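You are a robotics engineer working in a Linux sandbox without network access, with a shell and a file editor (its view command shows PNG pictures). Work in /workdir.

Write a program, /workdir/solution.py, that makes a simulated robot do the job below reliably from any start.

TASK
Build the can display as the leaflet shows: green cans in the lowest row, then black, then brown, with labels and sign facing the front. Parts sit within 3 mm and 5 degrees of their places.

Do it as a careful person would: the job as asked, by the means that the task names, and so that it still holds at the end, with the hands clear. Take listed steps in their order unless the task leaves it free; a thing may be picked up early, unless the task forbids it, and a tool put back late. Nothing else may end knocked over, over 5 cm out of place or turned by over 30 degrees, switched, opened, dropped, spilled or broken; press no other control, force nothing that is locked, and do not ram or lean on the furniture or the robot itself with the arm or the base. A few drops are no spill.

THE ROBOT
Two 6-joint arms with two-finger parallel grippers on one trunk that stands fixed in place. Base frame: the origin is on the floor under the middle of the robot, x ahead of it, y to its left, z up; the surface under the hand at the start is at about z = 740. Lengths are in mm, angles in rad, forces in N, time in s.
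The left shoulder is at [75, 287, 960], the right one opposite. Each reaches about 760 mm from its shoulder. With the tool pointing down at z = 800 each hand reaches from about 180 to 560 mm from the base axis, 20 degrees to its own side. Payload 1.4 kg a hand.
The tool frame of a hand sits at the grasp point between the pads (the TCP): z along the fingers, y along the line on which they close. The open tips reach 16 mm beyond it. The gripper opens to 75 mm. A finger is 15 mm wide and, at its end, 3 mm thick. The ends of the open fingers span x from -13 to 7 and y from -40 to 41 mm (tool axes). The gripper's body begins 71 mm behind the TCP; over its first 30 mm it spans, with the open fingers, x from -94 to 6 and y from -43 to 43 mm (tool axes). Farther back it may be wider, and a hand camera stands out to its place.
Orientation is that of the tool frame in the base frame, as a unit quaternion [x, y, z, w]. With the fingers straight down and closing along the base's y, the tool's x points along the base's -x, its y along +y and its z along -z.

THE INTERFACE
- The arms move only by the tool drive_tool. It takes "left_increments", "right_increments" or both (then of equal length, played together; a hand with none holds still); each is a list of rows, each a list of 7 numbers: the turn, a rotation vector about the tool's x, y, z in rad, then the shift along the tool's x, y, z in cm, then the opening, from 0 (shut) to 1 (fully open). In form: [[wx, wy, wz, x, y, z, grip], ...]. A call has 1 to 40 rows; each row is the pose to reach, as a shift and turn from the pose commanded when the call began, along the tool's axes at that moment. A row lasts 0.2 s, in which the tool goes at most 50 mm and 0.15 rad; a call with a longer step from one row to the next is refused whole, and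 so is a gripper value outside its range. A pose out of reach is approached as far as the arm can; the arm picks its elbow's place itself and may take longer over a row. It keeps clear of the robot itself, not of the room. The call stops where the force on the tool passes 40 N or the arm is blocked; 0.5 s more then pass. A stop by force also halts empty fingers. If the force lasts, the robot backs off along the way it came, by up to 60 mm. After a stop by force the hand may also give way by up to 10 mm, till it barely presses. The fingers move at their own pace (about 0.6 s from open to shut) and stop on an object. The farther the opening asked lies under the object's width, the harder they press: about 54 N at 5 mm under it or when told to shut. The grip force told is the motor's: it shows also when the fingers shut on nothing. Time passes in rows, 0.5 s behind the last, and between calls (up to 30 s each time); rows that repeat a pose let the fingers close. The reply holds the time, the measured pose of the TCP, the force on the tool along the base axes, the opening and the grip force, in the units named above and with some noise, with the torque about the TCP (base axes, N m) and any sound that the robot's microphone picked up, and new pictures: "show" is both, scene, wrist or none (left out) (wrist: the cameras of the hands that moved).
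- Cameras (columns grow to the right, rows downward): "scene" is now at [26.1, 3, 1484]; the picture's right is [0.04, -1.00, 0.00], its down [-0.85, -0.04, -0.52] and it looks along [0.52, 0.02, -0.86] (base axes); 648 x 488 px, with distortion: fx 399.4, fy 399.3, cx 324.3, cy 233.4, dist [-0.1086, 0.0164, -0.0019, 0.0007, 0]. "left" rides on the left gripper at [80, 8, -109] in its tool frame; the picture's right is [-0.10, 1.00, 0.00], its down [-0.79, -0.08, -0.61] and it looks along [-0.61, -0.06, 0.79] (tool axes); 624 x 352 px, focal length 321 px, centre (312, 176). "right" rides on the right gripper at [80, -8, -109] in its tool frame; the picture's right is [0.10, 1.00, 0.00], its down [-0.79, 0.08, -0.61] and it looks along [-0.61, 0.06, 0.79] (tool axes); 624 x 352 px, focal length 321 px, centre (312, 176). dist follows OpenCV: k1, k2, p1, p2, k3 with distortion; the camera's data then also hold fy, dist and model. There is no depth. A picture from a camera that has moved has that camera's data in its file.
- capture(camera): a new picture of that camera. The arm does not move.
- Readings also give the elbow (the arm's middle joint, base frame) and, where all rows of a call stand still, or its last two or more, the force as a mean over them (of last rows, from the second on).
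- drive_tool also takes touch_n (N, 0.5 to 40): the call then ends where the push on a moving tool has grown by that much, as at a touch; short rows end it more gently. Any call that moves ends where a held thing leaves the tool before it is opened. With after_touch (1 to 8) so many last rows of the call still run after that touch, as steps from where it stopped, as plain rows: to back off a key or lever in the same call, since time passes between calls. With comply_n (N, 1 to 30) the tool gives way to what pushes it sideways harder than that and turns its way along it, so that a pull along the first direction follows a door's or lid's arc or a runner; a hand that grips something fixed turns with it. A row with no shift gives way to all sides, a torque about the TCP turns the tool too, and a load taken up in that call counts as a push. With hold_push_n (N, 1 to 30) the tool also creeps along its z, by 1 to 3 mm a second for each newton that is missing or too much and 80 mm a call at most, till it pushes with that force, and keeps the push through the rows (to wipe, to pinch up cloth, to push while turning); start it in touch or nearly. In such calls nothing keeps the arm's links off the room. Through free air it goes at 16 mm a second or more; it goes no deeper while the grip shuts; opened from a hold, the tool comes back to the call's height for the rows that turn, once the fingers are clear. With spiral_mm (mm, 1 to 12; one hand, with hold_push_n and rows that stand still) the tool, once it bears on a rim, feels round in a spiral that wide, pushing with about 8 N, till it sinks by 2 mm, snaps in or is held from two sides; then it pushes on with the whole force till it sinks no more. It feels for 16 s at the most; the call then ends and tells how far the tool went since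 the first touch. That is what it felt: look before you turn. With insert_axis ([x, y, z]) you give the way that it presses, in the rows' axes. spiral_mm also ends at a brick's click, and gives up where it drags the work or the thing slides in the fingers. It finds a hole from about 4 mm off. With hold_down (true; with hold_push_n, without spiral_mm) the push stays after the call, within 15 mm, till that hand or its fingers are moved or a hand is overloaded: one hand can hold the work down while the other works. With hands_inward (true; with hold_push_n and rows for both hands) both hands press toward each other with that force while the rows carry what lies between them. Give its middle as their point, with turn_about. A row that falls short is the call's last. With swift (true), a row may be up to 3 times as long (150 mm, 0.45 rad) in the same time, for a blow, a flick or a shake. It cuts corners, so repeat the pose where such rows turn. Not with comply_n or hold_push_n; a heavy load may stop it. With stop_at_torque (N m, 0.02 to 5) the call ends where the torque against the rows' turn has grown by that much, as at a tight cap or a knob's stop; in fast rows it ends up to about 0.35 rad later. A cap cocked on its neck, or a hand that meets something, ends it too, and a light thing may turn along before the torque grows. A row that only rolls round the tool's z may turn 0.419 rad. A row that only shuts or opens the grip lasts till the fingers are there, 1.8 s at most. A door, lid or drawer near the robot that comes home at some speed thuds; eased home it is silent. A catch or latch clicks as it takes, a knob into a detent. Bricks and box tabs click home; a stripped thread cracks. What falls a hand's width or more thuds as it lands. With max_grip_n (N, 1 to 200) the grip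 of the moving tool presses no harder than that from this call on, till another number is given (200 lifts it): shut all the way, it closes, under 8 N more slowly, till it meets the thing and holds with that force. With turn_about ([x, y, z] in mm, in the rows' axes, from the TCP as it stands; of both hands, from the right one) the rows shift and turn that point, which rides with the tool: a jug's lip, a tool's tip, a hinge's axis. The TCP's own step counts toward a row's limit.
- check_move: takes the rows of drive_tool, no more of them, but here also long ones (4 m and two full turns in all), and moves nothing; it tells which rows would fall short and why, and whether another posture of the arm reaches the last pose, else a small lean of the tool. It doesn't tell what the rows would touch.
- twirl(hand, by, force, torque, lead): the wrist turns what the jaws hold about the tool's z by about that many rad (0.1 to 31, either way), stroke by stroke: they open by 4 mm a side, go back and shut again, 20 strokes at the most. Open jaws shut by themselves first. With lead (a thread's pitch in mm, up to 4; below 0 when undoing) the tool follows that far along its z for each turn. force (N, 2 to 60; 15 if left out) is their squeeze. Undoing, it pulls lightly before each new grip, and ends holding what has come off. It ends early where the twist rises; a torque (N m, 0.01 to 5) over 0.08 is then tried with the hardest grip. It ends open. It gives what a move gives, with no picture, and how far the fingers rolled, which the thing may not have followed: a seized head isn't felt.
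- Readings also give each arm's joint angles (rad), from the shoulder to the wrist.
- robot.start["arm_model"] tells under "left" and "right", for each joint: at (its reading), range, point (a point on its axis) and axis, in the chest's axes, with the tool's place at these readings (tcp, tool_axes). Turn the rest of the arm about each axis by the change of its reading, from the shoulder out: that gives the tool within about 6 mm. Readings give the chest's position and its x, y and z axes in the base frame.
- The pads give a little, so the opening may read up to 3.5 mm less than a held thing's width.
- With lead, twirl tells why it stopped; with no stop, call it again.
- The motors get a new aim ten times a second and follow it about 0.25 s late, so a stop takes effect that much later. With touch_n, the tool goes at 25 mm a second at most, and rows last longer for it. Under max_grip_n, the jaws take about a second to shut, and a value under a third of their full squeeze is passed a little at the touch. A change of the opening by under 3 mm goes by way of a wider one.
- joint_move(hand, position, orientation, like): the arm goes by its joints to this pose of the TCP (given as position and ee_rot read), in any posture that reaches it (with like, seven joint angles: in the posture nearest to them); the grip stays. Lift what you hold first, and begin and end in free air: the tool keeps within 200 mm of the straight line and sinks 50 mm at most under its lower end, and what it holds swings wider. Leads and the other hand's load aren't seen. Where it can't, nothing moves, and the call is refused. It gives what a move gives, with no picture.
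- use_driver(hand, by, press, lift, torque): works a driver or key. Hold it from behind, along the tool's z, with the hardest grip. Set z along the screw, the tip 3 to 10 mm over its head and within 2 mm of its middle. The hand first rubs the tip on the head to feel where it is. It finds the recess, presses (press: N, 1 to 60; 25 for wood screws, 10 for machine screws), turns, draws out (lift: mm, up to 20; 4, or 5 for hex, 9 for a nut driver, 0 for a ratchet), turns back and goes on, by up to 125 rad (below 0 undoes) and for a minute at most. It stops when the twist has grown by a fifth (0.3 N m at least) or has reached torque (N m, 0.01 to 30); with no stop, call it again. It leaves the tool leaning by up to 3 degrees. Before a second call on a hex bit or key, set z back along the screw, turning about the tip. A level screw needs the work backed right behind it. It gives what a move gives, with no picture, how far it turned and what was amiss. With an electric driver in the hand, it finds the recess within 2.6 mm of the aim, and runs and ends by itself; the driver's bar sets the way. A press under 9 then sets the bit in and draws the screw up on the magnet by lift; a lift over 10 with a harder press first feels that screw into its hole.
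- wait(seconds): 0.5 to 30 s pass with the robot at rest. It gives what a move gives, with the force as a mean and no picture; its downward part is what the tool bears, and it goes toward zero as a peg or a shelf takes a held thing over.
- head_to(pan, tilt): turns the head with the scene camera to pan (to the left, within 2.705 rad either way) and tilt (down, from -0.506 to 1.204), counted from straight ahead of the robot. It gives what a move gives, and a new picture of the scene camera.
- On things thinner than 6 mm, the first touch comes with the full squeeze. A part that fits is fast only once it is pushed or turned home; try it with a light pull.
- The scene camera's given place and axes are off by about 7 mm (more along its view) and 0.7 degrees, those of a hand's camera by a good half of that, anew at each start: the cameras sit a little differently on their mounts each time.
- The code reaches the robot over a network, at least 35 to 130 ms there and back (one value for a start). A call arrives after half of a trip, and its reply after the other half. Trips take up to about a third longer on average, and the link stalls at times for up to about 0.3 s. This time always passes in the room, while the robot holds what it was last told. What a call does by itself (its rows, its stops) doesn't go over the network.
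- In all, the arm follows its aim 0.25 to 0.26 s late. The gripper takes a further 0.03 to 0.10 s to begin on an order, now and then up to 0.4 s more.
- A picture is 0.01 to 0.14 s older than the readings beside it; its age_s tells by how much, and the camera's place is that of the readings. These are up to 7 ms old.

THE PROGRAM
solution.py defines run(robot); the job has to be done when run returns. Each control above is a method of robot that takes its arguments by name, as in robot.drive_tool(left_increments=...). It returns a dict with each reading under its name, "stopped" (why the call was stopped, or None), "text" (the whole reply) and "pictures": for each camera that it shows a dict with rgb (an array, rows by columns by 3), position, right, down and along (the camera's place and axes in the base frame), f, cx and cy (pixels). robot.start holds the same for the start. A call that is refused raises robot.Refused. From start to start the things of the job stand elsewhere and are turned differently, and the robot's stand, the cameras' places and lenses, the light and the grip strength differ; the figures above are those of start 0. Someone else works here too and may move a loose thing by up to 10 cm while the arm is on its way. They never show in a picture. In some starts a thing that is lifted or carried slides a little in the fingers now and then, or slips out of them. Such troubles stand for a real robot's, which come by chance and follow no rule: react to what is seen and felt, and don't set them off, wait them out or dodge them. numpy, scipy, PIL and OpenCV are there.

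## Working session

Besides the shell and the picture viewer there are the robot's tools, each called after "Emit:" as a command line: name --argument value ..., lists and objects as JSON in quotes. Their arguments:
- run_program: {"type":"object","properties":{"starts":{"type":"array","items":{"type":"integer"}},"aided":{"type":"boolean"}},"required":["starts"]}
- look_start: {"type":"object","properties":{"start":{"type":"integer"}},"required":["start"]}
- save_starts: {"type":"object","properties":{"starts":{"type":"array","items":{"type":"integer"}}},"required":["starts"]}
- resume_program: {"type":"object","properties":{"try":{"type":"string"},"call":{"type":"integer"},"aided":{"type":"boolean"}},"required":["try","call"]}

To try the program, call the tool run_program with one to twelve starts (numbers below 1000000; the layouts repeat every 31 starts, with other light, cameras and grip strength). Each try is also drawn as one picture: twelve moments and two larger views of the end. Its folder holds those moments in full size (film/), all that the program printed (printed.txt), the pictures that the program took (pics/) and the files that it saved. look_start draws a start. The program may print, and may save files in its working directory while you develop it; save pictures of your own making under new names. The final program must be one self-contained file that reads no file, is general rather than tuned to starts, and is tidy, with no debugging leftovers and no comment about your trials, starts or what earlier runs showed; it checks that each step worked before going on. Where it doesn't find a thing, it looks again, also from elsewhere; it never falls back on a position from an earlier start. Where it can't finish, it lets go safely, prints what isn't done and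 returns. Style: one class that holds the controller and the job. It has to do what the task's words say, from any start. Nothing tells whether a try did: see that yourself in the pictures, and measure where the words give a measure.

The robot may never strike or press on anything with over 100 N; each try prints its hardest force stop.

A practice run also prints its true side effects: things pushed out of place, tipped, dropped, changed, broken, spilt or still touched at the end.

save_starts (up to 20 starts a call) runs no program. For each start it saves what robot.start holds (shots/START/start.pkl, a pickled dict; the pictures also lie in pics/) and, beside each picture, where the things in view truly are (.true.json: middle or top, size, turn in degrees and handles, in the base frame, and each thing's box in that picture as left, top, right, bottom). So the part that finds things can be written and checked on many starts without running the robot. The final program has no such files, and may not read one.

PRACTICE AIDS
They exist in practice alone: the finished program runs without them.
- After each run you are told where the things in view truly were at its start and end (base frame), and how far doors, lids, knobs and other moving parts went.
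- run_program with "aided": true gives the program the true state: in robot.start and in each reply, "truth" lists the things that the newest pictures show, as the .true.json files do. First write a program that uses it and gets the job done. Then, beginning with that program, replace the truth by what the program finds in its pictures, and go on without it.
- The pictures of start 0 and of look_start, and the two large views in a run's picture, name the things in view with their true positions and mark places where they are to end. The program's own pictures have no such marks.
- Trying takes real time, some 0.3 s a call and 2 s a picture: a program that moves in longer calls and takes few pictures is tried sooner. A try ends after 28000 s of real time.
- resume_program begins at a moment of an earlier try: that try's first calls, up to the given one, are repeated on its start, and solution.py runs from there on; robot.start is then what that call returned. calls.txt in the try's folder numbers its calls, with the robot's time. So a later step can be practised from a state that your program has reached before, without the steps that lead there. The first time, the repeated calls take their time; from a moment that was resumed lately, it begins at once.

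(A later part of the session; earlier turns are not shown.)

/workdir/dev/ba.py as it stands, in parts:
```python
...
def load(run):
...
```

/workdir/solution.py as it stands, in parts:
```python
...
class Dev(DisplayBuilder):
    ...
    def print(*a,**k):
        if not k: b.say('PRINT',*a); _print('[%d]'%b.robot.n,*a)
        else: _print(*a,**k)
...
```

```bash
cd /workdir; cat dev/harness.py dev/mk.sh dev/lg.sh dev/mo.py dev/tr.py dev/h.py dev/fake.py; ls runs | tail -20; df -h . | tail -1
```

```text
# ======== dev harness
import zlib, pickle, time, traceback, os
np.set_printoptions(precision=1,suppress=True,linewidth=200)
NAMES={'display base':'base','stepped side':'side','three-well shelf':'long row','two-well shelf':'short row','header sign':'sign'}
class Proxy:
    def __init__(s,r,n=0): s.r=r; s.start=r.start; s.Refused=r.Refused; s.n=n; s.t=0; s.truth={}; s.last=None; s.say=lambda *a:0
    def __getattr__(s,k):
        f=getattr(s.r,k)
        def g(**a):
            r=f(**a); s.n+=1; s.t=r.get('t',s.t); s.last=r
            if r.get('truth'): s.truth=r['truth']
            odd=[l for l in r['text'].split('\n') if not l.startswith(('t:','left_','right_','chest','head pan','truth','left joints allow','right joints allow')) and l.strip()]
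            if odd and k!='capture' and hasattr(s,'say'): s.say('TEXT',' | '.join(odd)[:400])
            return r
        return g
def tparts(T):
    return [(NAMES.get(t['name'],'can'),t) for t in T if t['name'] in NAMES or 'slim' in t['name']]
def nm(p): return '%s%d'%(p.shape.kind[:4],p.number)
class Dev(DisplayBuilder):
    lv=0; fits=[]
    def say(s,*a): print('[%d %.0fs]'%(s.robot.n,s.robot.t),*a,file=s.logf,flush=True)
    def snap(s):
        d={k:v for k,v in vars(s).items() if k not in('robot','logf','fits')}; pickle.dump(d,open('snap_%d.pkl'%s.robot.n,'wb'))
    def fit_part(s,v,p,*a):
        f=super().fit_part(v,p,*a)
        if f: s.fits.append((p,f))
        return f
    def look(s,c):
        s.fits=[]; d=pickle.dumps({k:v for k,v in vars(s).items() if k not in('robot','logf','fits')}); v=super().look(c)
        p=dict(s.robot.last['pictures'][c.name]); p['rgb']=cv2.imencode('.png',p['rgb'])[1]; pickle.dump((zlib.compress(d,1),c.name,p,s.robot.truth),open('look_%d.pkl'%s.robot.n,'wb'))
        L={p.number:(p,f) for p,f in s.fits}
        held=[h.held for h in s.hands if h.held is not None]
        if globals().get('LOOKS') or v.missed or any(p.number not in v.seen and c is not s.head for p in held): s.say('  look',c.name,len(v.seen),'seen;',*['%s%s%.2f/%.2f/%.0f'%(nm(p),':' if f.good else '*',f.share,f.lead,f.surprise) for p,f in L.values() if not f.good or p in held])
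        vars(v).pop('solids',None); im=np.clip(v.image*np.where(v.mask,1,.6)[...,None],0,255).astype(np.uint8)[:,:,::-1]; k=1.5
        im=cv2.resize(im,None,fx=k,fy=k,interpolation=cv2.INTER_CUBIC); C=s.where(v)
        for p in s.parts:
            if p.lost: continue
            t=s.where(p); e=s.visible_edges(v,C,p.shape,t,p); col=(0,255,0) if p.number in v.seen else (0,0,255) if p.number in v.missed else (255,0,255)
            for u in project(v,apply(inverse(C)@t,e[:,0])): cv2.circle(im,tuple(np.round(((u+.5)*k-.5)*16).astype(int)),11,col,-1,cv2.LINE_AA,4)
        im=im[::-1,::-1].copy() if v.parent is not None else im; cv2.putText(im,str(s.robot.n),(5,25),0,.8,(0,255,255),2)
        cv2.imwrite('v%04d.jpg'%s.robot.n,im,[1,88]); return v
    def truth_of(s,p):
        c=[t for k,t in tparts(s.robot.truth) if k==p.shape.kind]
        if not c: return None
        w=apply(s.where(p),p.shape.boxes.reshape(-1,3)); w=(w.min(0)+w.max(0))/2; t=min(c,key=lambda t:norm(w-t['centre']))
        return t if norm(w-t['centre'])<60 else None
    def tell(s,p):
        t=s.truth_of(p); w=s.where(p)
        return '%s est %s yaw %.1f tilt %.1f'%(nm(p),w[:3,3],yaw_of(w)/RAD,tilt_of(w)/RAD)+('' if t is None else ' TRUE %s %s %s z%s'%(t['centre'],t['yaw'],t['tilt'],t['foot_top_z']))
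    def persist(s,step,*a):
        s.snap(); s.say('STEP',a[0].name if a else step.__name__); super().persist(step,*a)
    def free_hands(s):
        s.snap(); super().free_hands()
    def reach_for(s,h,p,g):
        G=GRASPS[p.shape.kind]; s.say(' reach',h.name,s.tell(p),'grasp',g,G.tools[g][:3,3],'tilt %.0f'%(180-tilt_of(G.tools[g])/RAD))
        super().reach_for(h,p,g); v=offset(G.tools[g],s.relation(p,h)[0]); s.say('  shut %.1f off'%h.opening,v[:3],v[3:]/RAD)
    def settle(s,h,t,w):
        super().settle(h,t,w)
    def miss(s,p,pl):
        m=super().miss(p,pl)
        s.say('  miss %s %.1f %.1f %.1f'%(nm(p),*m),*s.off(p,pl)); return m
    def off(s,p,pl,at=np.eye(4)):
        v=offset(at,inverse(pl.pose)@s.relation(pl.parent,p)[0]); return v[:3],v[3:]/RAD,s.tell(p).partition('TRUE')[2]
    def press(s,h,*a):
        s.say('  press from',*s.off(h.held,s.pl,WAYS_IN[s.pl.kind].poses[0])); super().press(h,*a)
    def let_go(s,h):
        p=h.held; v=super().let_go(h); s.say(' let go',s.tell(p)); return v
    def lay_flat(s,p,w):
        super().lay_flat(p,w)
        if s.dr and globals().get('VERB'): s.say('     ',s.tell(p))
    def shunt(s,p,spot): s.say(' shunt',nm(p),spot[:2,3],'%.0f'%(yaw_of(spot)/RAD)); super().shunt(p,spot)
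    def insert(s,h,pl): s.pl=pl; s.snap(); s.say(' insert',pl.name); super().insert(h,pl)
    def drag(s,h,g,way):
        s.snap(); s.say(' drag',len(way),way[-1][:2,3],'%.0f'%(yaw_of(way[-1])/RAD)); s.dr=(s.relation(s.base,h)[0],way); super().drag(h,g,way); s.dr=None; s.say(' dragged',s.tell(s.base))
    dr=None
    def drive(s,h,aims,grips=None):
        super().drive(h,aims,grips)
        if globals().get('VERB'): s.say('    J',np.round(h.joints,3).tolist(),'aim',np.round(h.aim,3).tolist(),h.command[:3,3],s.robot.last[h.name+'_contact_force'],s.robot.last[h.name+'_moment'])
        if s.dr and grips is None and globals().get('VERB'):
            t=s.where(h)@inverse(s.dr[0]); fr=link_frames(h.arm,h.joints); ax,pv=joint_axes(h.arm,fr); J=np.c_[np.cross(ax,fr[6,:3,3]-pv),ax]
            w=np.linalg.solve(J,(h.joints-h.aim-h.lags[h.way,range(6)])*STIFFNESS)
            s.say('   at',t[:3,3],'yaw %.1f tilt %.1f open %.1f'%(yaw_of(t)/RAD,tilt_of(t)/RAD,h.opening),'F',w[:3],'M',w[3:].round(-1))
    def survey(s):
        super().survey(); s.say('surveyed',len(s.parts),'room %.0f %.0f'%(s.room.front,s.room.left),*['%s:%.2f'%(nm(p),p.front) for p in s.parts if p.front],*[s.colour_of(p) for p in s.of_kind('can')])
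_print=print
def start_dev(robot,snap=None):
    global print
    if snap:
        b=Dev.__new__(Dev); vars(b).update(pickle.load(open('/workdir/runs/%s/snap_%d.pkl'%snap,'rb'))); b.robot=Proxy(robot,snap[1])
        for p in b.parts: p.shape=SHAPES[p.shape.kind]
        for old,new in zip(b.places,make_places()): old.pose=new.pose
    else: b=Dev(Proxy(robot))
    b.logf=open('log.txt','w'); b.robot.say=b.say
    def print(*a,**k):
        if not k: b.say('PRINT',*a); _print('[%d]'%b.robot.n,*a)
        else: _print(*a,**k)
    return b
def run(robot):
    b=start_dev(robot,globals().get('SNAP'))
    try: main(b)
    except Exception: b.say(traceback.format_exc()); _print(traceback.format_exc()[-150:])
    b.snap(); _print('calls',b.robot.n,'t',b.robot.t,'placed',sum(p.part is not None for p in b.places))
#!/bin/bash
# usage: mk.sh 'python code defining main(b) [and SNAP]'
cd /workdir; { cat src/*.py dev/harness.py; echo "$1"; } > solution.py; python3 -m py_compile solution.py
#!/bin/bash
# lg.sh RUN [from-pattern] : short logs
cd /workdir; for d in runs/$1*; do echo "== $d"; sed -n "/${2:-surveyed}/,\$p" $d/log.txt | grep -v '^ \|^Trace\|^Runtime' | grep -v "${3:-zzzz}" | sed 's/  */ /g; s/\.0,/,/g; s/\.0\]/]/g' | cut -c1-170; done
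import sys,glob,cv2,numpy as np
# mo.py run cols scale n1 n2 ... (a-b ranges)
d='/workdir/runs/'+sys.argv[1]; cols=int(sys.argv[2]); k=float(sys.argv[3]); F={int(f[-8:-4]):f for f in glob.glob(d+'/v*.jpg')}; sel=[]
for a in sys.argv[4:]:
    lo,hi=(a.split('-')*2)[:2] if '-' not in a else a.split('-'); sel+=[F[n] for n in sorted(F) if int(lo)<=n<=int(hi)]
ims=[]
for f in sel:
    im=cv2.imread(f)
    if im.shape[0]>600: n=im[:32,:90].copy(); im=im[130:658,60:996].copy(); im[:32,:90]=n
    ims.append(cv2.resize(im,None,fx=k,fy=k,interpolation=cv2.INTER_AREA))
while len(ims)%cols: ims.append(ims[0]*0)
cv2.imwrite('/workdir/dev/a.png',np.vstack([np.hstack(ims[i:i+cols]) for i in range(0,len(ims),cols)]))
import sys,glob,pickle
# tr.py run name-substring lo hi : truth over looks
d='/workdir/runs/'+sys.argv[1]; last=None
for n in sorted(int(f.split('_')[-1][:-4]) for f in glob.glob(d+'/look_*.pkl')):
    if not int(sys.argv[3])<=n<=int(sys.argv[4]): continue
    T=pickle.load(open(d+'/look_%d.pkl'%n,'rb'))[3]
    s=[(t['centre'],t['yaw'],t['tilt'],t['foot_top_z']) for t in T if any(k in t['name'] for k in sys.argv[2].split(','))]
    if s!=last and s: print(n,*s); last=s
import glob,pickle,sys,time,cv2,numpy as np
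exec(''.join(open(f).read() for f in sorted(glob.glob('/workdir/src/*.py'))))
np.set_printoptions(precision=2,suppress=True,linewidth=200)
NAMES={'display base':'base','stepped side':'side','three-well shelf':'long row','two-well shelf':'short row','header sign':'sign'}
def truth_parts(T):
    return [(NAMES.get(t['name'],'can'),flat(*t['centre'][:2],t['yaw']*RAD,t['foot_top_z'][0]),t['name']) for t in T if t['name'] in NAMES or 'slim' in t['name']]
def compare(b,T):
    o=[]
    for p in b.parts:
        w=b.where(p); c=[t for k,t,n in truth_parts(T) if k==p.shape.kind]
        t=min(c,key=lambda t:norm(t[:3,3]-w[:3,3])); o.append('%s%d(%.0f,%.0f,%.0f)'%(p.shape.kind[:2],p.number,*(w-t)[:2,3],0 if p.shape.round else wrap(yaw_of(w)-yaw_of(t),np.pi)/RAD))
    return ' '.join(o)
def draw(b,v,s=1.5,parts=None):
    im=cv2.resize(np.clip(v.image*np.where(v.mask,1,.6)[...,None],0,255).astype(np.uint8)[:,:,::-1],None,fx=s,fy=s,interpolation=cv2.INTER_CUBIC); C=b.where(v); vars(v).pop('solids',None)
    for p in b.parts if parts is None else parts:
        if p.lost: continue
        t=b.where(p); e=b.visible_edges(v,C,p.shape,t,p); col=(0,255,0) if p.number in getattr(v,'seen',[]) else (0,0,255) if p.number in getattr(v,'missed',[]) else (255,0,255)
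        for u in project(v,apply(inverse(C)@t,e[:,0])): cv2.circle(im,tuple(np.round(((u+.5)*s-.5)*16).astype(int)),11,col,-1,cv2.LINE_AA,4)
    return im[::-1,::-1].copy() if v.parent is not None else im
def montage(ims,cols,out='/workdir/dev/a.png'):
    H=max(i.shape[0] for i in ims);W=max(i.shape[1] for i in ims); ims=[cv2.copyMakeBorder(i,0,H-i.shape[0],0,W-i.shape[1],0) for i in ims]
    while len(ims)%cols: ims.append(ims[0]*0)
    cv2.imwrite(out,np.vstack([np.hstack(ims[i:i+cols]) for i in range(0,len(ims),cols)]))
import zlib,os
class FakeCam:
    def capture(s,camera): return s.r
def load_look(run,n):
    z,cam,p,T=pickle.load(open('/workdir/runs/%s/look_%d.pkl'%(run,n),'rb')); b=DisplayBuilder.__new__(DisplayBuilder); vars(b).update(pickle.loads(zlib.decompress(z)))
    for q in b.parts: q.shape=SHAPES[q.shape.kind]
    p['rgb']=cv2.imdecode(p['rgb'],1); b.robot=FakeCam(); b.robot.r={'pictures':{cam:p}}
    return b,{'scene':b.head,'left':b.left,'right':b.right}[cam],T
exec(open('/workdir/dev/h.py').read())
import traceback
ALL=pickle.load(open('dev/layouts.pkl','rb')); ROOMS=pickle.load(open('dev/rooms.pkl','rb')); COL={'corn':'green','hot':'black','sweet pepper':'brown'}
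def nm(p): return '%s%d'%(p.shape.kind[:2],p.number)
class Fk(DisplayBuilder):
    def __init__(s,n):
        R=Record(start=pickle.load(open('shots/%d/start.pkl'%n,'rb'))); super().__init__(R); s.log=[]; s.rows=0; s.looks=0; s.target=None
        s.covariance*=0.001
        for k,t,name in truth_parts(ALL[n]):
            sh=SHAPES[k]; p=Record(number=len(s.parts),shape=sh,parent=None,pose=t,lost=False,slot=s.allot(np.zeros(6)),place=None,front=1.0,tones=[],label=np.zeros(360),share=1,hits=5,misses=0,col=([v for a,v in COL.items() if a in name]+[None])[0]); s.parts.append(p)
        s.base,=s.of_kind('base'); [setattr(pl,'parent',s.base) for pl in s.places]; global find_room; find_room=lambda v,c:ROOMS[n]
        s.map_room(Record(parent=None,pose=shift(),slot=s.head.slot))
        for h in s.hands:
            tool = shift(240, 360 * h.side, 1080) @ spin(Z, 0.3 * h.side) @ spin(Y, -0.6) @ DOWN; h.joints=h.aim=s.joints_for(h,tool)[0]
    def colour_of(s,p): return p.col
    def look(s,c): s.looks+=1; return Record(seen=[p.number for p in s.parts],missed=[])
    def aims_for(s,h,path,wrench=None): return path
    def follow(s,h,path,free=True,**k): s.drive(h,np.array(path))
    def drive(s,h,aims,grips=None,**k):
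        s.rows+=len(aims)+3; h.joints=h.aim=np.clip(aims[-1],*h.arm.limits.T)
        if grips: h.grip=grips[-1]; h.opening=h.grip if h.grip>0 else s.target
    def reach_for(s,h,p,g):
        s.target=GRASPS[p.shape.kind].widths[g]; s.log.append('%s:%s/%.0f'%(h.name[0].upper(),nm(p),180-tilt_of(GRASPS[p.shape.kind].tools[g])/RAD)); super().reach_for(h,p,g)
    def shunt(s,p,spot): s.log.append('[shunt(%.0f,%.0f)>(%.0f,%.0f)'%(*s.where(p)[:2,3],*spot[:2,3])); super().shunt(p,spot); s.log[-1]+=']'
    def drag(s,h,g,way): s.log.append('drag(%.0f,%.0f,%.0f)'%(*way[-1][:2,3],yaw_of(way[-1])/RAD)); super().drag(h,g,way)
    def miss(s,p,pl):
        m=super().miss(p,pl); return (0,0,0) if m[0]<8 else m
    def plan(s,p,goals,for_good):
        r=super().plan(p,goals,for_good); s.cost=r[0]; return r
    def pick(s,h,p,g,*a): super().pick(h,p,g,*a); s.log[-1]+='$%.0f'%s.plan_cost
    def plan(s,p,goals,for_good):
        r=super().plan(p,goals,for_good); p.cost=r[0]; return r
    @property
    def plan_cost(s): return [h.held for h in s.hands if h.held is not None][0].cost
def print_(*a): B.log.append('!'+' '.join(map(str,a[1:]))+'!')
def top(b,k=.45):
    im=np.full((int(700*k),int(1300*k),3),255,np.uint8)
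    def P(p): return np.round(np.c_[650-p[:,1],850-p[:,0]]*k).astype(np.int32)
    def sol(S,c):
        for t,h,r in S:
            if r: cv2.circle(im,tuple(P(t[None,:3,3])[0].tolist()),int(h[0]*k),c,1)
            else: cv2.polylines(im,[P(apply(t,[(h[0]*a,h[1]*c_,0) for a,c_ in((1,1),(1,-1),(-1,-1),(-1,1))]))],True,c,1)
    sol(b.in_room(b.room.solids+b.room.rest),(150,150,150)); cv2.polylines(im,[P(np.array([(b.room.front,-700),(b.room.front,b.room.left),(900,b.room.left)]))],False,(200,150,100),1)
    for p in b.parts: sol(b.solids([p]),{'can':(0,150,0),'base':(0,0,255)}.get(p.shape.kind,(200,0,0)))
    return im
if __name__=='__main__':
  upto=int(sys.argv[1]); ims=[]; _p=print
  for n in (map(int,sys.argv[2:]) if len(sys.argv)>2 else range(31)):
    B=b=Fk(n); t0=time.time(); print=print_; i0=top(b)
    try:
        b.persist(b.set_base)
        for pl in b.places[:upto]: b.log.append('|'); b.persist(b.fill,pl)
        r='OK'
    except Exception as e: r='FAIL '+(str(e) if isinstance(e,RuntimeError) else traceback.format_exc())
    print=_p; L=[x for i,x in enumerate(b.log) if i==0 or x!=b.log[i-1]]
    print(n,r,'%.0fs cpu, %d s, %d looks:'%(time.time()-t0,b.rows*.2,b.looks),*L,flush=True); im=top(b); cv2.putText(im,str(n),(5,20),0,.7,(0,0,0),2); ims.append(im)
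  montage(ims,3 if len(ims)<13 else 4,'dev/a%s.png'%(sys.argv[2] if len(sys.argv)>2 else ''))
015_start10
015_start27
015_start4
015_start9
016_start27
017_start1
017_start4
017_start6
017_start7
018_start6
019_start6
020_start6
021_start6
022_start6
023_start6
024_start1
024_start4
024_start6
024_start7
025_start7
/dev/vda        252G  4.1G   78G   6% /
```

```bash
cd /workdir; dev/lg.sh 024_start6 | cut -c1-150 | head -120
```

```text
== runs/024_start6
[30 53s] surveyed 15 room 206 515 base0:0.20 sign6:0.21 can7:0.67 can8:0.75 can9:0.04 can10:0.81 can11:0.61 can12:0.73 can13:0.28 can14:0.20 black gre
[30 53s] STEP set_base
[31 53s] reach right base0 est [381.3 49.5 740.1] yaw -85.2 tilt 0.0 TRUE [378, 50, 752] -85.0 0 z[740, 765] grasp 82 [127.5 40. 29.2] tilt 30
[46 76s] shut 15.1 off [ 0. 0.4 -0.8] [ 0.1 -0. -0.6]
[46 76s] drag 4 [360. 27.] -90
[55 85s] dragged base0 est [353. 24.7 740. ] yaw -90.0 tilt 0.0 TRUE [350, 21, 752] -90.0 0 z[740, 765]
[56 85s] STEP left side
[57 85s] look scene 10 seen;
[57 85s] reach right side5 est [ 430.2 -137.8 748.1] yaw 0.3 tilt 7.2 TRUE [422, -152, 835] 0.0 7 z[748, 922] grasp 3 [33. 0. 70.] tilt 35
[60 91s] look right 7 seen; shor3*0.33/1.00/0
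[63 96s] shut 8.6 off [-1.6 1.4 0.2] [-0.6 -0.5 -0.1]
[65 97s] look right 6 seen; side5:0.71/0.06/8 shor3*0.12/1.00/1
[65 97s] insert left side
[68 102s] look scene 7 seen; side4*0.46/1.00/0 sign6*0.24/0.10/8 can12*0.47/1.00/0 can10*0.07/1.00/2 side5*0.14/1.00/0
[74 107s] press from [ 0.4 -0.1 -1.7] [ 0. 0.1 -0. ] [344, 125, 862] 0.0 12 z[765, 959]
[77 114s] miss side5 9.7 9.8 2.6 [ 9.5 -1. 5.1] [-0.1 -2.6 -0.1] [347, 135, 840] 0.0 1 z[751, 930]
[81 118s] look scene 12 seen; side4*0.34/1.00/0 sign6*0.36/1.00/1 side5:0.58/1.00/1
[86 123s] press from [-0.3 -0.4 -0.5] [-0.3 0. -0.2] [343, 125, 864] 0.0 11 z[769, 959]
[89 130s] miss side5 9.1 7.8 1.7 [ 9.1 -0.8 4.6] [ 0.3 -1.7 -0.1] [348, 135, 840] 0.0 1 z[751, 928]
[92 133s] look scene 12 seen; side4*0.32/1.00/0 sign6*0.41/1.00/0 side5:0.63/1.00/1
[98 139s] press from [-1.4 -5.5 -3.2] [-0.5 0. -0. ] [344, 120, 861] 0.0 11 z[766, 955]
[101 146s] miss side5 8.6 8.2 2.3 [ 8.5 -0.6 4. ] [ 0.2 -2.3 -0.2] [348, 135, 839] 0.0 1 z[751, 927]
[104 149s] look scene 12 seen; side4*0.33/1.00/0 sign6*0.37/1.00/1 side5:0.69/1.00/0
[110 155s] press from [-1.2 -1.2 1.2] [-0.2 0.2 0.3] [344, 124, 866] 1.0 11 z[772, 960]
[113 162s] miss side5 7.2 6.5 1.7 [ 7.1 -0.7 3.4] [ 0. -1.7 -0.1] [349, 135, 839] 0.0 0 z[751, 926]
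[116 165s] look scene 12 seen; side4*0.35/1.00/0 side5:0.61/1.00/2
[122 172s] press from [ 1.8 -0.7 2.7] [ 0.1 -0.4 -0.4] [345, 123, 866] 0.0 11 z[771, 962]
[125 178s] miss side5 9.1 9.5 2.8 [ 8.9 -0. 4.3] [ 0.2 -2.8 -0.2] [348, 135, 839] 0.0 1 z[751, 928]
[128 182s] look scene 12 seen; side4*0.35/1.00/0 sign6*0.47/1.00/0 side5:0.65/1.00/1
[134 188s] press from [-0.7 3.9 3. ] [ 0.4 -0.2 0.2] [345, 127, 869] 0.0 12 z[773, 965]
[137 195s] miss side5 6.6 8.2 1.8 [ 6.5 -0. 4.9] [-0.3 -1.8 -0.2] [348, 136, 840] 0.0 1 z[751, 929]
[139 198s] look right 3 seen; side5*0.71/0.04/2
[140 198s] look scene 12 seen; side4*0.37/1.00/0 sign6*0.50/1.00/0 side5:0.82/1.00/11
[142 201s] look right 3 seen; side5*0.71/0.01/3
[143 201s] look right 3 seen; side5*0.74/0.00/1
[143 201s] press from [ 1.9 -3. 0.4] [ 0.1 -0.2 0.1] [352, 121, 864] 0.0 12 z[767, 962]
[145 209s] look right 3 seen; side5*0.76/0.03/1
[146 209s] miss side5 7.4 21.3 1.3 [-5.7 -4.1 20.1] [-1.1 0.6 0.3] [347, 134, 852] 1.0 1 z[765, 940]
[148 211s] look right 3 seen; side5*0.71/0.05/8
[149 211s] look scene 12 seen; side4*0.34/1.00/0 sign6*0.46/1.00/0 side5:0.81/1.00/1
[149 211s] PRINT Setback: the left side did not go in
[149 211s] insert panel
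[151 216s] look right 4 seen; shor3*0.19/0.06/8 side5*0.76/0.06/4
[154 218s] look right 5 seen; shor3*0.31/1.00/4 side5:0.77/0.09/6
[158 222s] press from [2.7 0.2 0.9] [ 0. -0.4 0.3] [426, -170, 863] 0.0 20 z[767, 960]
[160 229s] look right 5 seen; side4*0.83/0.04/12 side5:0.71/0.23/1 shor3*0.09/1.00/0
[161 229s] look scene 9 seen; side5*0.50/1.00/11 can14*0.47/1.00/3 side4*0.15/1.00/0
[161 229s] miss side5 9.9 3.0 1.3 [-9.8 -0.7 -0.8] [-0.4 1.2 0.2] [415, -153, 835] 1.0 8 z[748, 923]
[163 232s] look right 5 seen; shor3*0.29/1.00/1 side5:0.76/0.09/6
[166 235s] look right 5 seen; side5:0.69/1.00/2 shor3*0.15/1.00/2
[168 237s] press from [-0.1 1.4 -0.2] [0.1 0.4 0.1] [431, -166, 863] -1.0 21 z[764, 963]
[170 244s] look right 6 seen; side5:0.78/0.18/3 shor3*0.10/0.05/0
[171 244s] look scene 10 seen; side5:0.52/1.00/8 can14*0.46/1.00/0 side4*0.50/0.04/0
[171 244s] miss side5 9.0 4.1 2.2 [-7.7 -3.1 -0.8] [-1. 1.7 0.9] [421, -154, 835] 2.0 7 z[748, 923]
[173 247s] look right 5 seen; shor3*0.16/1.00/0 side5:0.75/1.00/3
[176 250s] look right 5 seen; side5:0.79/1.00/5 shor3*0.09/0.09/2
[177 251s] press from [ 1.7 0.2 -0.3] [-0.2 -0.2 -0.4] [430, -167, 865] -1.0 19 z[768, 961]
[179 258s] look right 6 seen; side5:0.73/0.12/1 shor3*0.14/0.07/0
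[180 258s] look scene 11 seen; side5:0.52/1.00/4 side4*0.48/0.10/5
[180 258s] miss side5 10.0 3.9 2.6 [-7.6 -4.1 -0.3] [-1.2 1.9 1.3] [422, -154, 836] 2.0 7 z[748, 924]
[182 261s] look right 4 seen; shor3*0.34/1.00/0 side5*0.66/0.00/6
[185 264s] look right 5 seen; side5:0.81/0.12/2 shor3*0.07/0.02/2
[189 267s] press from [ 0.7 -2.1 1.6] [-0.1 -0.4 0. ] [429, -171, 865] 0.0 19 z[768, 962]
[191 274s] look right 5 seen; side5*0.78/0.05/0 shor3*0.14/0.09/0
[192 274s] look scene 11 seen; side5:0.53/1.00/2 side4*0.32/0.02/0
[192 274s] miss side5 11.3 3.5 2.6 [-8.6 -4.5 0.4] [-1.3 1.6 1.5] [421, -154, 835] 2.0 7 z[748, 923]
[194 277s] look right 5 seen; shor3*0.34/1.00/0 side5:0.77/0.09/3
[197 280s] look right 5 seen; side5:0.72/0.06/3 shor3*0.05/0.01/1
[198 281s] press from [ 2.9 2.5 -1.4] [ 0.1 -0. -0.2] [432, -165, 864] 0.0 19 z[767, 961]
[200 288s] look right 6 seen; side5:0.70/1.00/6 shor3*0.13/0.08/5
[201 288s] miss side5 4.4 16.2 2.8 [ 1. 1.5 12.2] [-0.9 2.1 1.6] [432, -149, 847] 2.0 7 z[759, 934]
[203 291s] look right 5 seen; side5:0.79/0.10/1 shor3*0.12/1.00/0
[210 297s] press from [-3.5 1.7 -2.3] [-0.3 0.3 0.2] [425, -165, 859] 0.0 18 z[763, 954]
[213 304s] miss side5 1.4 14.9 1.9 [ 0.9 0.1 12.6] [-1.3 1.2 0.6] [432, -150, 847] 1.0 7 z[759, 934]
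[218 310s] look right 4 seen; side5*0.74/0.02/10
[221 312s] press from [-3.6 -0.4 0.4] [-0.1 0.5 -0.1] [430, -169, 862] 0.0 19 z[766, 957]
[224 319s] look scene 10 seen; side5*0.11/1.00/0 side4*0.20/0.05/7
[224 319s] miss side5 12.0 6.6 2.7 [-9.7 -4.5 2.4] [-0.5 2.3 1.4] [429, -152, 835] 1.0 7 z[748, 923]
[227 322s] look scene 9 seen; side5*0.32/1.00/4 can14*0.43/1.00/0
[227 322s] PRINT Setback: the panel did not go in
[227 322s] insert panel
[229 325s] look right 4 seen; side5*0.70/0.03/1
[230 325s] look scene 10 seen; side5*0.22/1.00/1 can14*0.31/0.02/4
[232 325s] look scene 10 seen; side5*0.46/1.00/5 can14*0.42/0.01/4
[238 332s] press from [0.7 1.4 0.6] [-0.3 -0.3 0.3] [437, -166, 862] 0.0 18 z[767, 957]
[241 338s] look scene 10 seen; side5*0.13/1.00/1 side4*0.23/0.04/1
[241 338s] miss side5 4.2 3.8 0.9 [-1.6 -3.1 2.7] [-0.4 0.6 0.4] [435, -151, 835] 1.0 7 z[748, 923]
[244 342s] look right 4 seen; side5*0.74/0.02/2 shor3*0.13/0.02/10
[244 342s] let go side5 est [ 422.1 -135.8 751. ] yaw 0.7 tilt 7.2 TRUE [427, -151, 835] 1.0 7 z[748, 923]
[245 342s] look scene 10 seen; can14*0.44/1.00/0 side4*0.41/0.17/0
[245 342s] reach right side5 est [ 422.5 -134.4 750.9] yaw 0.1 tilt 7.1 TRUE [427, -152, 835] 1.0 8 z[748, 923] grasp 3 [33. 0. 70.] tilt 35
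[248 347s] look right 6 seen; shor3*0.39/1.00/0
[256 355s] shut 8.6 off [-2.6 -0.2 0.6] [-0.3 -0.6 0.1]
[258 357s] look right 6 seen; side5:0.75/0.11/8 shor3*0.12/1.00/2
[258 357s] insert left side
[261 361s] look scene 7 seen; sign6*0.23/0.03/9 can12*0.48/1.00/0 can10*0.07/1.00/2
[267 367s] press from [1.2 2.8 0.5] [0.5 0.1 0.2] [356, 124, 865] 0.0 11 z[770, 959]
[270 374s] miss side5 4.0 8.1 1.0 [-4. -0.4 6.5] [-0.6 0.9 0.1] [351, 136, 841] 0.0 1 z[751, 931]
[279 383s] press from [ 0.5 -0.6 1.4] [-0.1 0.1 -0. ] [359, 124, 866] 0.0 11 z[771, 960]
[282 390s] miss side5 5.7 9.7 1.0 [-5.4 -1.4 8.7] [-0.8 0.5 0.3] [352, 136, 841] 0.0 2 z[751, 932]
[291 399s] press from [ 2.4 -0.3 -0.8] [-0.2 -0.3 -0.3] [360, 127, 865] 0.0 12 z[769, 961]
[294 405s] miss side5 7.8 9.9 1.6 [-7.5 -1.5 7.5] [-0.9 1.3 0.4] [351, 136, 841] 0.0 1 z[751, 930]
[299 411s] look right 3 seen; side5*0.69/0.01/0
[300 411s] look right 3 seen; side5*0.72/0.03/1
[304 415s] press from [ 0.6 -3.5 -0.5] [-0.2 0.1 -0.2] [360, 120, 863] 0.0 11 z[766, 959]
[307 422s] miss side5 14.5 15.6 5.6 [-13.9 -1.6 5.4] [-1.1 5.5 0.4] [350, 136, 839] 0.0 1 z[751, 928]
[316 432s] press from [ 1.1 -5.6 0.3] [-0.7 -0.2 -0.1] [357, 121, 866] 0.0 14 z[762, 970]
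[319 439s] miss side5 13.7 21.2 3.4 [-2.4 12.6 16.8] [2.5 2.3 0.4] [356, 145, 853] 1.0 3 z[765, 940]
[322 442s] look scene 12 seen; side4*0.42/1.00/1 sign6*0.48/1.00/1 side5:0.67/1.00/1
[327 447s] press from [ 0.7 -1.7 0.6] [ 0. -0.1 0.1] [356, 122, 866] 0.0 13 z[767, 966]
[330 454s] miss side5 10.3 6.9 2.0 [-10.2 -1. 3.3] [-0.6 1.9 0.4] [349, 136, 839] 0.0 0 z[751, 927]
[339 464s] press from [3.7 2.4 3.4] [ 0.8 -0.5 -0.1] [360, 124, 870] -1.0 14 z[770, 969]
[342 471s] look scene 13 seen; side5*0.24/1.00/1
[342 471s] miss side5 13.3 9.5 2.8 [-13.2 -1. 4.4] [-0.3 2.8 0.4] [348, 135, 839] 0.0 1 z[751, 928]
[345 474s] look scene 11 seen; side4*0.39/1.00/0 sign6*0.45/1.00/0 side5*0.46/1.00/1
[345 474s] PRINT Setback: the left side did not go in
[345 474s] insert panel
[348 479s] look scene 9 seen; side5*0.21/1.00/1 can13*0.45/1.00/0 can14*0.43/1.00/1
[350 481s] look right 5 seen; side5:0.75/1.00/0 shor3*0.05/0.07/1
```

```bash
cd /workdir; ls runs/024_start4 | grep -v '^look_\|^v0\|^snap' ; ls runs/024_start4/film; ls runs/*.png runs/024* -d | head
```

```text
calls.txt
film
film.png
log.txt
pics
printed.txt
solution.py
00_0s.png
01_42s.png
02_105s.png
03_148s.png
04_217s.png
05_295s.png
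06_335s.png
07_366s.png
08_408s.png
09_437s.png
10_480s.png
11_496s.png
runs/024_start1
runs/024_start4
runs/024_start6
runs/024_start7ls: cannot access 'runs/*.png': No such file or directory
```

View /workdir/runs/024_start4/film.png

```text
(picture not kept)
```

```bash
cd /workdir; tail -25 runs/025_start7/solution.py; head -c 2500 runs/025_start7/log.txt; cat dev/jj.py; python3 - <<'E'
exec(open('dev/h.py').read())
np.set_printoptions(precision=3)
for r,n in (('024_start4',375),('024_start6',961)):
    d=pickle.load(open('runs/%s/snap_%d.pkl'%(r,n),'rb'))
    for h in d['hands']:
        print(r,h.name); print(d['state'][h.slot].reshape(-1,6)[1:5]); print(np.sqrt(np.diag(d['covariance']))[h.slot].reshape(-1,6)[1:5])
E
```

```text
        else: _print(*a,**k)
    return b
def run(robot):
    b=start_dev(robot,globals().get('SNAP'))
    try: main(b)
    except Exception: b.say(traceback.format_exc()); _print(traceback.format_exc()[-150:])
    b.snap(); _print('calls',b.robot.n,'t',b.robot.t,'placed',sum(p.part is not None for p in b.places))
SNAP=('024_start7',50)
def main(b):
    h=b.right; out=[]
    b.travel(h,b.where(b.base)@b.places[0].pose@shift(z=40)@inverse(h.held.pose))
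    a0=h.aim.copy(); w=np.where(h.way,1,-1)
    def go(tag,rows):
        b.drive(h,[a0+w*r for r in rows]); out.append((tag,rows[-1],(h.joints-a0)*w,b.robot.last['right_position']))
    out.append(('0',0,(h.joints-a0)*w,b.robot.last['right_position']))
    x=0
    for i in range(3): go('wait',[x])
    for i in range(5): x+=.003; go('up',[x])
    for i in range(20): x-=.004; go('dn',[x])
    for i in range(2): go('wait',[x])
    for d in (.04,.005,.005,.005,-.04,-.005,-.005,-.005,.055,-.055,.055,-.055): x+=d; go('jump',[x])
    for d in (.055,-.055,.055,-.055): go('slow',[x+d*k/6 for k in range(1,7)]); x+=d
    for t,r,j,p in out: b.say(t,'%.0f'%(r*1000),np.round(j*1000).astype(int),np.round((j-r)*1000).astype(int),p)
    b.say(w,h.lags*1000,b.load_lag(h,h.joints)*1000,a0)

[97 132s] 0 0 [ -2 -26 -29 -21 -26 -23] [ -2 -26 -29 -21 -26 -23] [370.7, 125.6, 873.4]
[97 132s] wait 0 [ -2 -26 -29 -11 -19 -12] [ -2 -26 -29 -11 -19 -12] [370.1, 123.7, 873.1]
[97 132s] wait 0 [ -2 -26 -29 -11 -19 -12] [ -2 -26 -29 -11 -19 -12] [370.1, 123.7, 873.2]
[97 132s] wait 0 [ -2 -26 -27 -11 -19 -12] [ -2 -26 -27 -11 -19 -12] [370.1, 123.8, 873.2]
[97 132s] up 3 [  0 -26 -27 -11 -17 -10] [ -3 -29 -30 -14 -20 -13] [370.0, 124.0, 873.2]
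[97 132s] up 6 [  0 -26 -27 -11 -17  -9] [ -6 -32 -33 -17 -23 -15] [369.9, 124.2, 873.3]
[97 132s] up 9 [  0 -14 -12   1 -15  -3] [ -9 -23 -21  -8 -24 -12] [370.2, 125.1, 871.3]
[97 132s] up 12 [  0 -11  -8   5 -15   0] [-12 -23 -20  -7 -27 -12] [369.8, 124.4, 870.0]
[97 132s] up 15 [  7  -7  -6   8 -10   2] [ -8 -22 -21  -7 -25 -13] [367.8, 125.4, 868.7]
[97 132s] dn 11 [ 7 -5  2 15 -8  2] [ -4 -16  -9   4 -19  -9] [368.1, 126.4, 871.3]
[97 132s] dn 7 [ 7 -5  2 15 -8  0] [  0 -12  -5   8 -15  -7] [368.8, 125.9, 871.3]
[97 132s] dn 3 [ 3 -5  2 15 -8  0] [  0  -8  -1  12 -11  -3] [370.0, 124.9, 871.4]
[97 132s] dn -1 [ 2 -5  2 15 -8  0] [ 3 -4  3 16 -7  1] [370.4, 124.7, 871.3]
[97 132s] dn -5 [ 2 -5  2 15 -8  0] [ 7  0  7 20 -3  5] [370.7, 124.6, 871.4]
[97 132s] dn -9 [ 0 -5  2 15 -8  0] [ 9  4 11 24  1  9] [371.2, 124.2, 871.4]
[97 132s] dn -13 [-5 -5  2 10 -8 -2] [ 8  8 15 23  5 11] [374.3, 123.0, 871.4]
[97 132s] dn -17 [-7 -5 -1  7 -8 -3] [10 12 16 24  9 14] [374.8, 122.9, 871.0]
[97 132s] dn -21 [-16  -7  -6   3 -12  -3] [ 5 14 15 24  9 18] [377.7, 119.2, 869.0]
[97 132s] dn -25 [-16  -7 -13  -2 -12  -7] [ 9 18 12 23 13 18] [377.8, 118.9, 867.8]
[97 132s] dn -29 [-21  -7 -27 -14 -15 -12] [ 8 22  2 15 14 17] [378.4, 116.6, 863.8]
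[97 132s] dn -33 [-23  -7 -27 -14 -17 -16] [10 26  6 19 16 17] [379.0, 115.6, 863.8]
[97 132s] dn -37 [-30  -7 -27 -14 -26 -19] [ 7 30 10 23 11 18] [380.6, 114.8, 863.5]
[97 132s] dn -41 [-31  -7 -27 -14 -27 -23] [10 34 14 27 14 18] [381.5, 113.7, 863.6]
[97 132s] dn -45 [-37  -7 -31 -21 -31 -30] [ 8 38 14 24 14 15] [383.8, 112.8, 863.1]
[97 132s] dn -49 [-42  -9 -40 -32 -34 -35] [ 7 40  9 17 15 14] [384.9, 111.3, 860.9]
[97 132s] dn -53 [-45  -9 -40 -32 -40 -38] [ 8 44 13 21 13 15] [386.0, 110.6, 860.7]
[97 132s] dn -57 [-47  -9 -40 -32 -41 -40] [10 48 17 25 16 17] [386.5, 110.1, 860.7]
[97 132s] dn -61 [-51  -9 -40 -32 -43 -44] [10 52 21 29 18 17] [387.8, 108.9, 860.5]
[97 132s] dn -65 [-56 -21 -48 -42 -52 -49] [ 9 44 17 23 13 16] [389.8, 109.2, 864.8]
[97 132s] wait -65 [-58 -21 -4exec(open('/workdir/dev/h.py').read())
import zlib
d='/workdir/runs/'+sys.argv[1]
np.set_printoptions(precision=3,suppress=True,linewidth=200)
for n in sorted(int(f.split('_')[-1][:-4]) for f in glob.glob(d+'/look_*.pkl')):
    if not int(sys.argv[3])<=n<=int(sys.argv[4]): continue
    S=pickle.loads(zlib.decompress(pickle.load(open(d+'/look_%d.pkl'%n,'rb'))[0])); h=S[sys.argv[2]]
    print(n,h.joints,h.joints-h.aim,h.opening)
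print(h.arm.limits.T)
024_start4 left
[[ 0.008  0.012 -0.003  0.06   0.024  0.04 ]
 [ 0.108  0.073  0.053  0.056  0.054  0.045]
 [ 0.     0.     0.001  0.002 -0.001 -0.   ]
 [ 0.004  0.    -0.     0.001  0.002 -0.   ]]
[[0.016 0.007 0.008 0.007 0.003 0.004]
 [0.034 0.02  0.025 0.024 0.015 0.027]
 [0.002 0.    0.001 0.003 0.008 0.02 ]
 [0.001 0.001 0.001 0.001 0.001 0.001]]
024_start4 right
[[-0.008  0.001  0.006  0.006 -0.031 -0.033]
 [ 0.051 -0.038 -0.001 -0.21  -0.062  0.123]
 [ 0.     0.001  0.     0.013  0.016 -0.002]
 [ 0.005  0.001 -0.002  0.003  0.002  0.   ]]
[[0.018 0.016 0.015 0.015 0.01  0.012]
 [0.156 0.086 0.102 0.135 0.197 0.217]
 [0.002 0.001 0.002 0.005 0.009 0.02 ]
 [0.003 0.003 0.003 0.003 0.003 0.004]]
024_start6 left
[[-0.002  0.008 -0.011  0.006 -0.019  0.003]
 [ 0.018  0.004  0.066  0.028  0.039  0.393]
 [ 0.     0.001 -0.     0.008  0.012  0.   ]
 [ 0.004  0.002 -0.001  0.002  0.002 -0.004]]
[[0.016 0.008 0.008 0.006 0.003 0.004]
 [0.125 0.039 0.071 0.078 0.098 0.093]
 [0.002 0.    0.001 0.004 0.008 0.02 ]
 [0.002 0.001 0.001 0.002 0.002 0.002]]
024_start6 right
[[ 0.005  0.006  0.003 -0.001  0.044 -0.031]
 [-0.134  0.061  0.043 -0.207  0.075  0.123]
 [ 0.     0.001 -0.001  0.008  0.023  0.003]
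 [ 0.006  0.    -0.001  0.006 -0.001 -0.   ]]
[[0.019 0.011 0.013 0.013 0.008 0.009]
 [0.118 0.078 0.097 0.12  0.163 0.154]
 [0.002 0.001 0.001 0.005 0.007 0.021]
 [0.002 0.003 0.003 0.003 0.003 0.003]]
```

```bash
cd /workdir; tail -n +30 runs/025_start7/log.txt | cut -c11-
```

```text
wait -65 [-58 -21 -48 -42 -55 -49] [ 7 44 17 23 10 16] [390.0, 108.9, 864.7]
wait -65 [-58 -21 -48 -42 -55 -49] [ 7 44 17 23 10 16] [390.1, 108.8, 864.8]
jump -25 [-35 -21 -48 -35 -50 -40] [-10   4 -23 -10 -25 -15] [380.2, 114.7, 864.1]
jump -20 [-30 -21 -43 -28 -40 -33] [-10  -1 -23  -8 -20 -13] [378.9, 115.8, 866.0]
jump -15 [-26 -21 -43 -28 -38 -30] [-11  -6 -28 -13 -23 -15] [378.1, 116.9, 866.0]
jump -10 [-17 -19 -33 -23 -31 -26] [ -7  -9 -23 -13 -21 -16] [375.8, 120.1, 868.5]
jump -50 [-44 -21 -33 -21 -34 -33] [ 6 29 17 29 16 17] [386.0, 111.9, 868.6]
jump -55 [-51 -21 -33 -27 -45 -45] [ 4 34 22 28 10 10] [387.9, 111.2, 868.6]
jump -60 [-54 -21 -45 -37 -48 -51] [ 6 39 15 23 12  9] [388.9, 109.3, 865.6]
jump -65 [-58 -21 -45 -41 -50 -54] [ 7 44 20 24 15 11] [390.7, 108.8, 866.1]
jump -10 [-21 -21 -31 -23 -38 -31] [-11 -11 -21 -13 -28 -21] [376.6, 119.6, 869.1]
jump -65 [-65 -21 -45 -34 -50 -47] [ 0 44 20 31 15 18] [392.4, 105.4, 865.8]
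jump -10 [-16 -21 -38 -27 -38 -31] [ -6 -11 -28 -17 -28 -21] [374.2, 120.5, 867.7]
jump -65 [-59 -23 -52 -37 -47 -42] [ 6 42 13 28 18 23] [390.2, 105.8, 863.7]
slow -10 [-17 -21 -33 -25 -33 -24] [ -7 -11 -23 -15 -23 -14] [375.8, 121.1, 869.5]
slow -65 [-56 -23 -47 -35 -47 -49] [ 9 42 18 30 18 16] [389.3, 107.6, 865.4]
slow -10 [-17 -21 -40 -25 -31 -24] [ -7 -11 -30 -15 -21 -14] [374.8, 119.6, 867.5]
slow -65 [-59 -23 -45 -35 -52 -52] [ 6 42 20 30 13 13] [390.5, 107.6, 866.2]
[ 1  1 -1  1  1  1] [[  5.6  20.8  24.3  26.5  12.4  16.3]
6.1 -12.6 -29.5 -18.7 -20.9]] [ 0.   5.   3.1 10.2 -6.3 -0.5] [1.  0.8 1.1 0.8 2.1 1. ]
```

```bash
cd /workdir; for r in 024_start1 024_start7 024_start4 024_start6; do echo == $r; grep -h "insert\|miss \|PRINT\|TEXT" runs/$r/log.txt | sed 's/  */ /g' | awk '/insert/{printf "\n%s %s %s: ",$1,$4,$5; next} /PRINT|TEXT/{printf " !%s_%s_%s_%s", $5,$6,$7,$8; next} {match($0,/z\[[0-9]+/); z=substr($0,RSTART+2,RLENGTH-2); printf "%s/%s/%s ", int($5),int($6),z}'; echo; done | cut -c1-260
```

```text
== 024_start1

[40 left side: 15/9/765 5/14/765 5/13/755 3/15/765 6/1/751 0/11/756 6/15/765  !the_left_side_did
[131 panel : 2/2/748 
[155 left side: 8/8/751 8/8/754 5/8/756 12/15/761 7/8/754 5/9/751 7/9/753  !the_left_side_did
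[239 panel : 4/13/759 1/1/748 
[275 left side: 10/8/752 11/8/751 6/7/753 10/8/751 10/9/753 9/8/753 8/9/752  !the_left_side_did
[360 panel : 3/6/748 
[384 left side: 3/22/765 10/32/765 13/29/765 5/28/765 11/28/765 2/24/765 7/21/761  !the_left_side_did
== 024_start7

[50 left side: 11/9/752 2/9/756 10/10/752 7/14/764 3/14/763 11/14/763 10/12/753  !the_left_side_did
[134 panel : 5/2/748 
[158 left side: 6/10/757 6/9/754 6/9/752 1/9/756 11/13/754 10/15/762 3/12/754  !the_left_side_did
[247 panel : 3/1/748 
[271 left side: 12/16/755 5/10/753 12/15/762 4/16/765 4/11/754 7/12/752 9/15/763  !the_left_side_did
[355 panel : 2/2/748 
[379 left side: 10/9/752 9/9/752 10/9/751 12/14/762 5/13/756 7/15/765 13/14/763  !the_left_side_did
== 024_start4

[94 left side: 1/1/751 2/3/751 1/2/751 
[122 right side: 4/2/751 4/4/751 3/3/751 0/1/751 
[154 lowest shelf: 2/16/795 2/16/795 1/0/779 1/0/779 
[199 middle shelf: 1/0/809 1/0/809 
[222 top shelf: 3/16/838 5/16/855 6/16/855 7/17/855 2/1/839 1/1/839 
[297 sign : 1/14/910 5/16/918 10/16/910 4/15/914 9/16/918 2/1/902 2/1/902 
== 024_start6

[65 left side: 9/9/751 9/7/751 8/8/751 7/6/751 9/9/751 6/8/751 7/21/765  !the_left_side_did
[149 panel : 9/3/748 9/4/748 10/3/748 11/3/748 4/16/759 1/14/759 12/6/748  !the_panel_did_not
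[227 panel : 4/3/748 
[258 left side: 4/8/751 5/9/751 7/9/751 14/15/751 13/21/765 10/6/751 13/9/751  !the_left_side_did
[345 panel : 5/4/748 
[369 left side: 5/11/751 6/8/751 14/12/751 5/12/754 1/13/758 12/17/759 3/0/751 3/0/751 0/0/751 
[473 right side: 1/8/751 6/12/751 12/12/751 3/10/751 5/10/751 5/12/751 3/4/751 4/4/751 3/4/751 1/2/751 
[574 right side: 4/14/761 11/12/751 6/13/760 6/4/751 7/5/751 7/8/751 8/7/751  !the_right_side_did
[660 panel : 10/7/751 3/3/751 
[705 right side: 10/9/751 14/13/751 8/20/765 11/16/765 3/2/751 3/2/751 0/1/751 
[775 lowest shelf: 2/5/779 0/1/779 
[799 middle shelf: 0/2/809 0/1/809 
[836 top shelf: 1/16/838 1/1/839 1/2/839 
[882 sign : 3/6/902 18/17/905 3/16/909 7/26/926 8/17/918 1/1/902 1/3/902 2/1/902 
```

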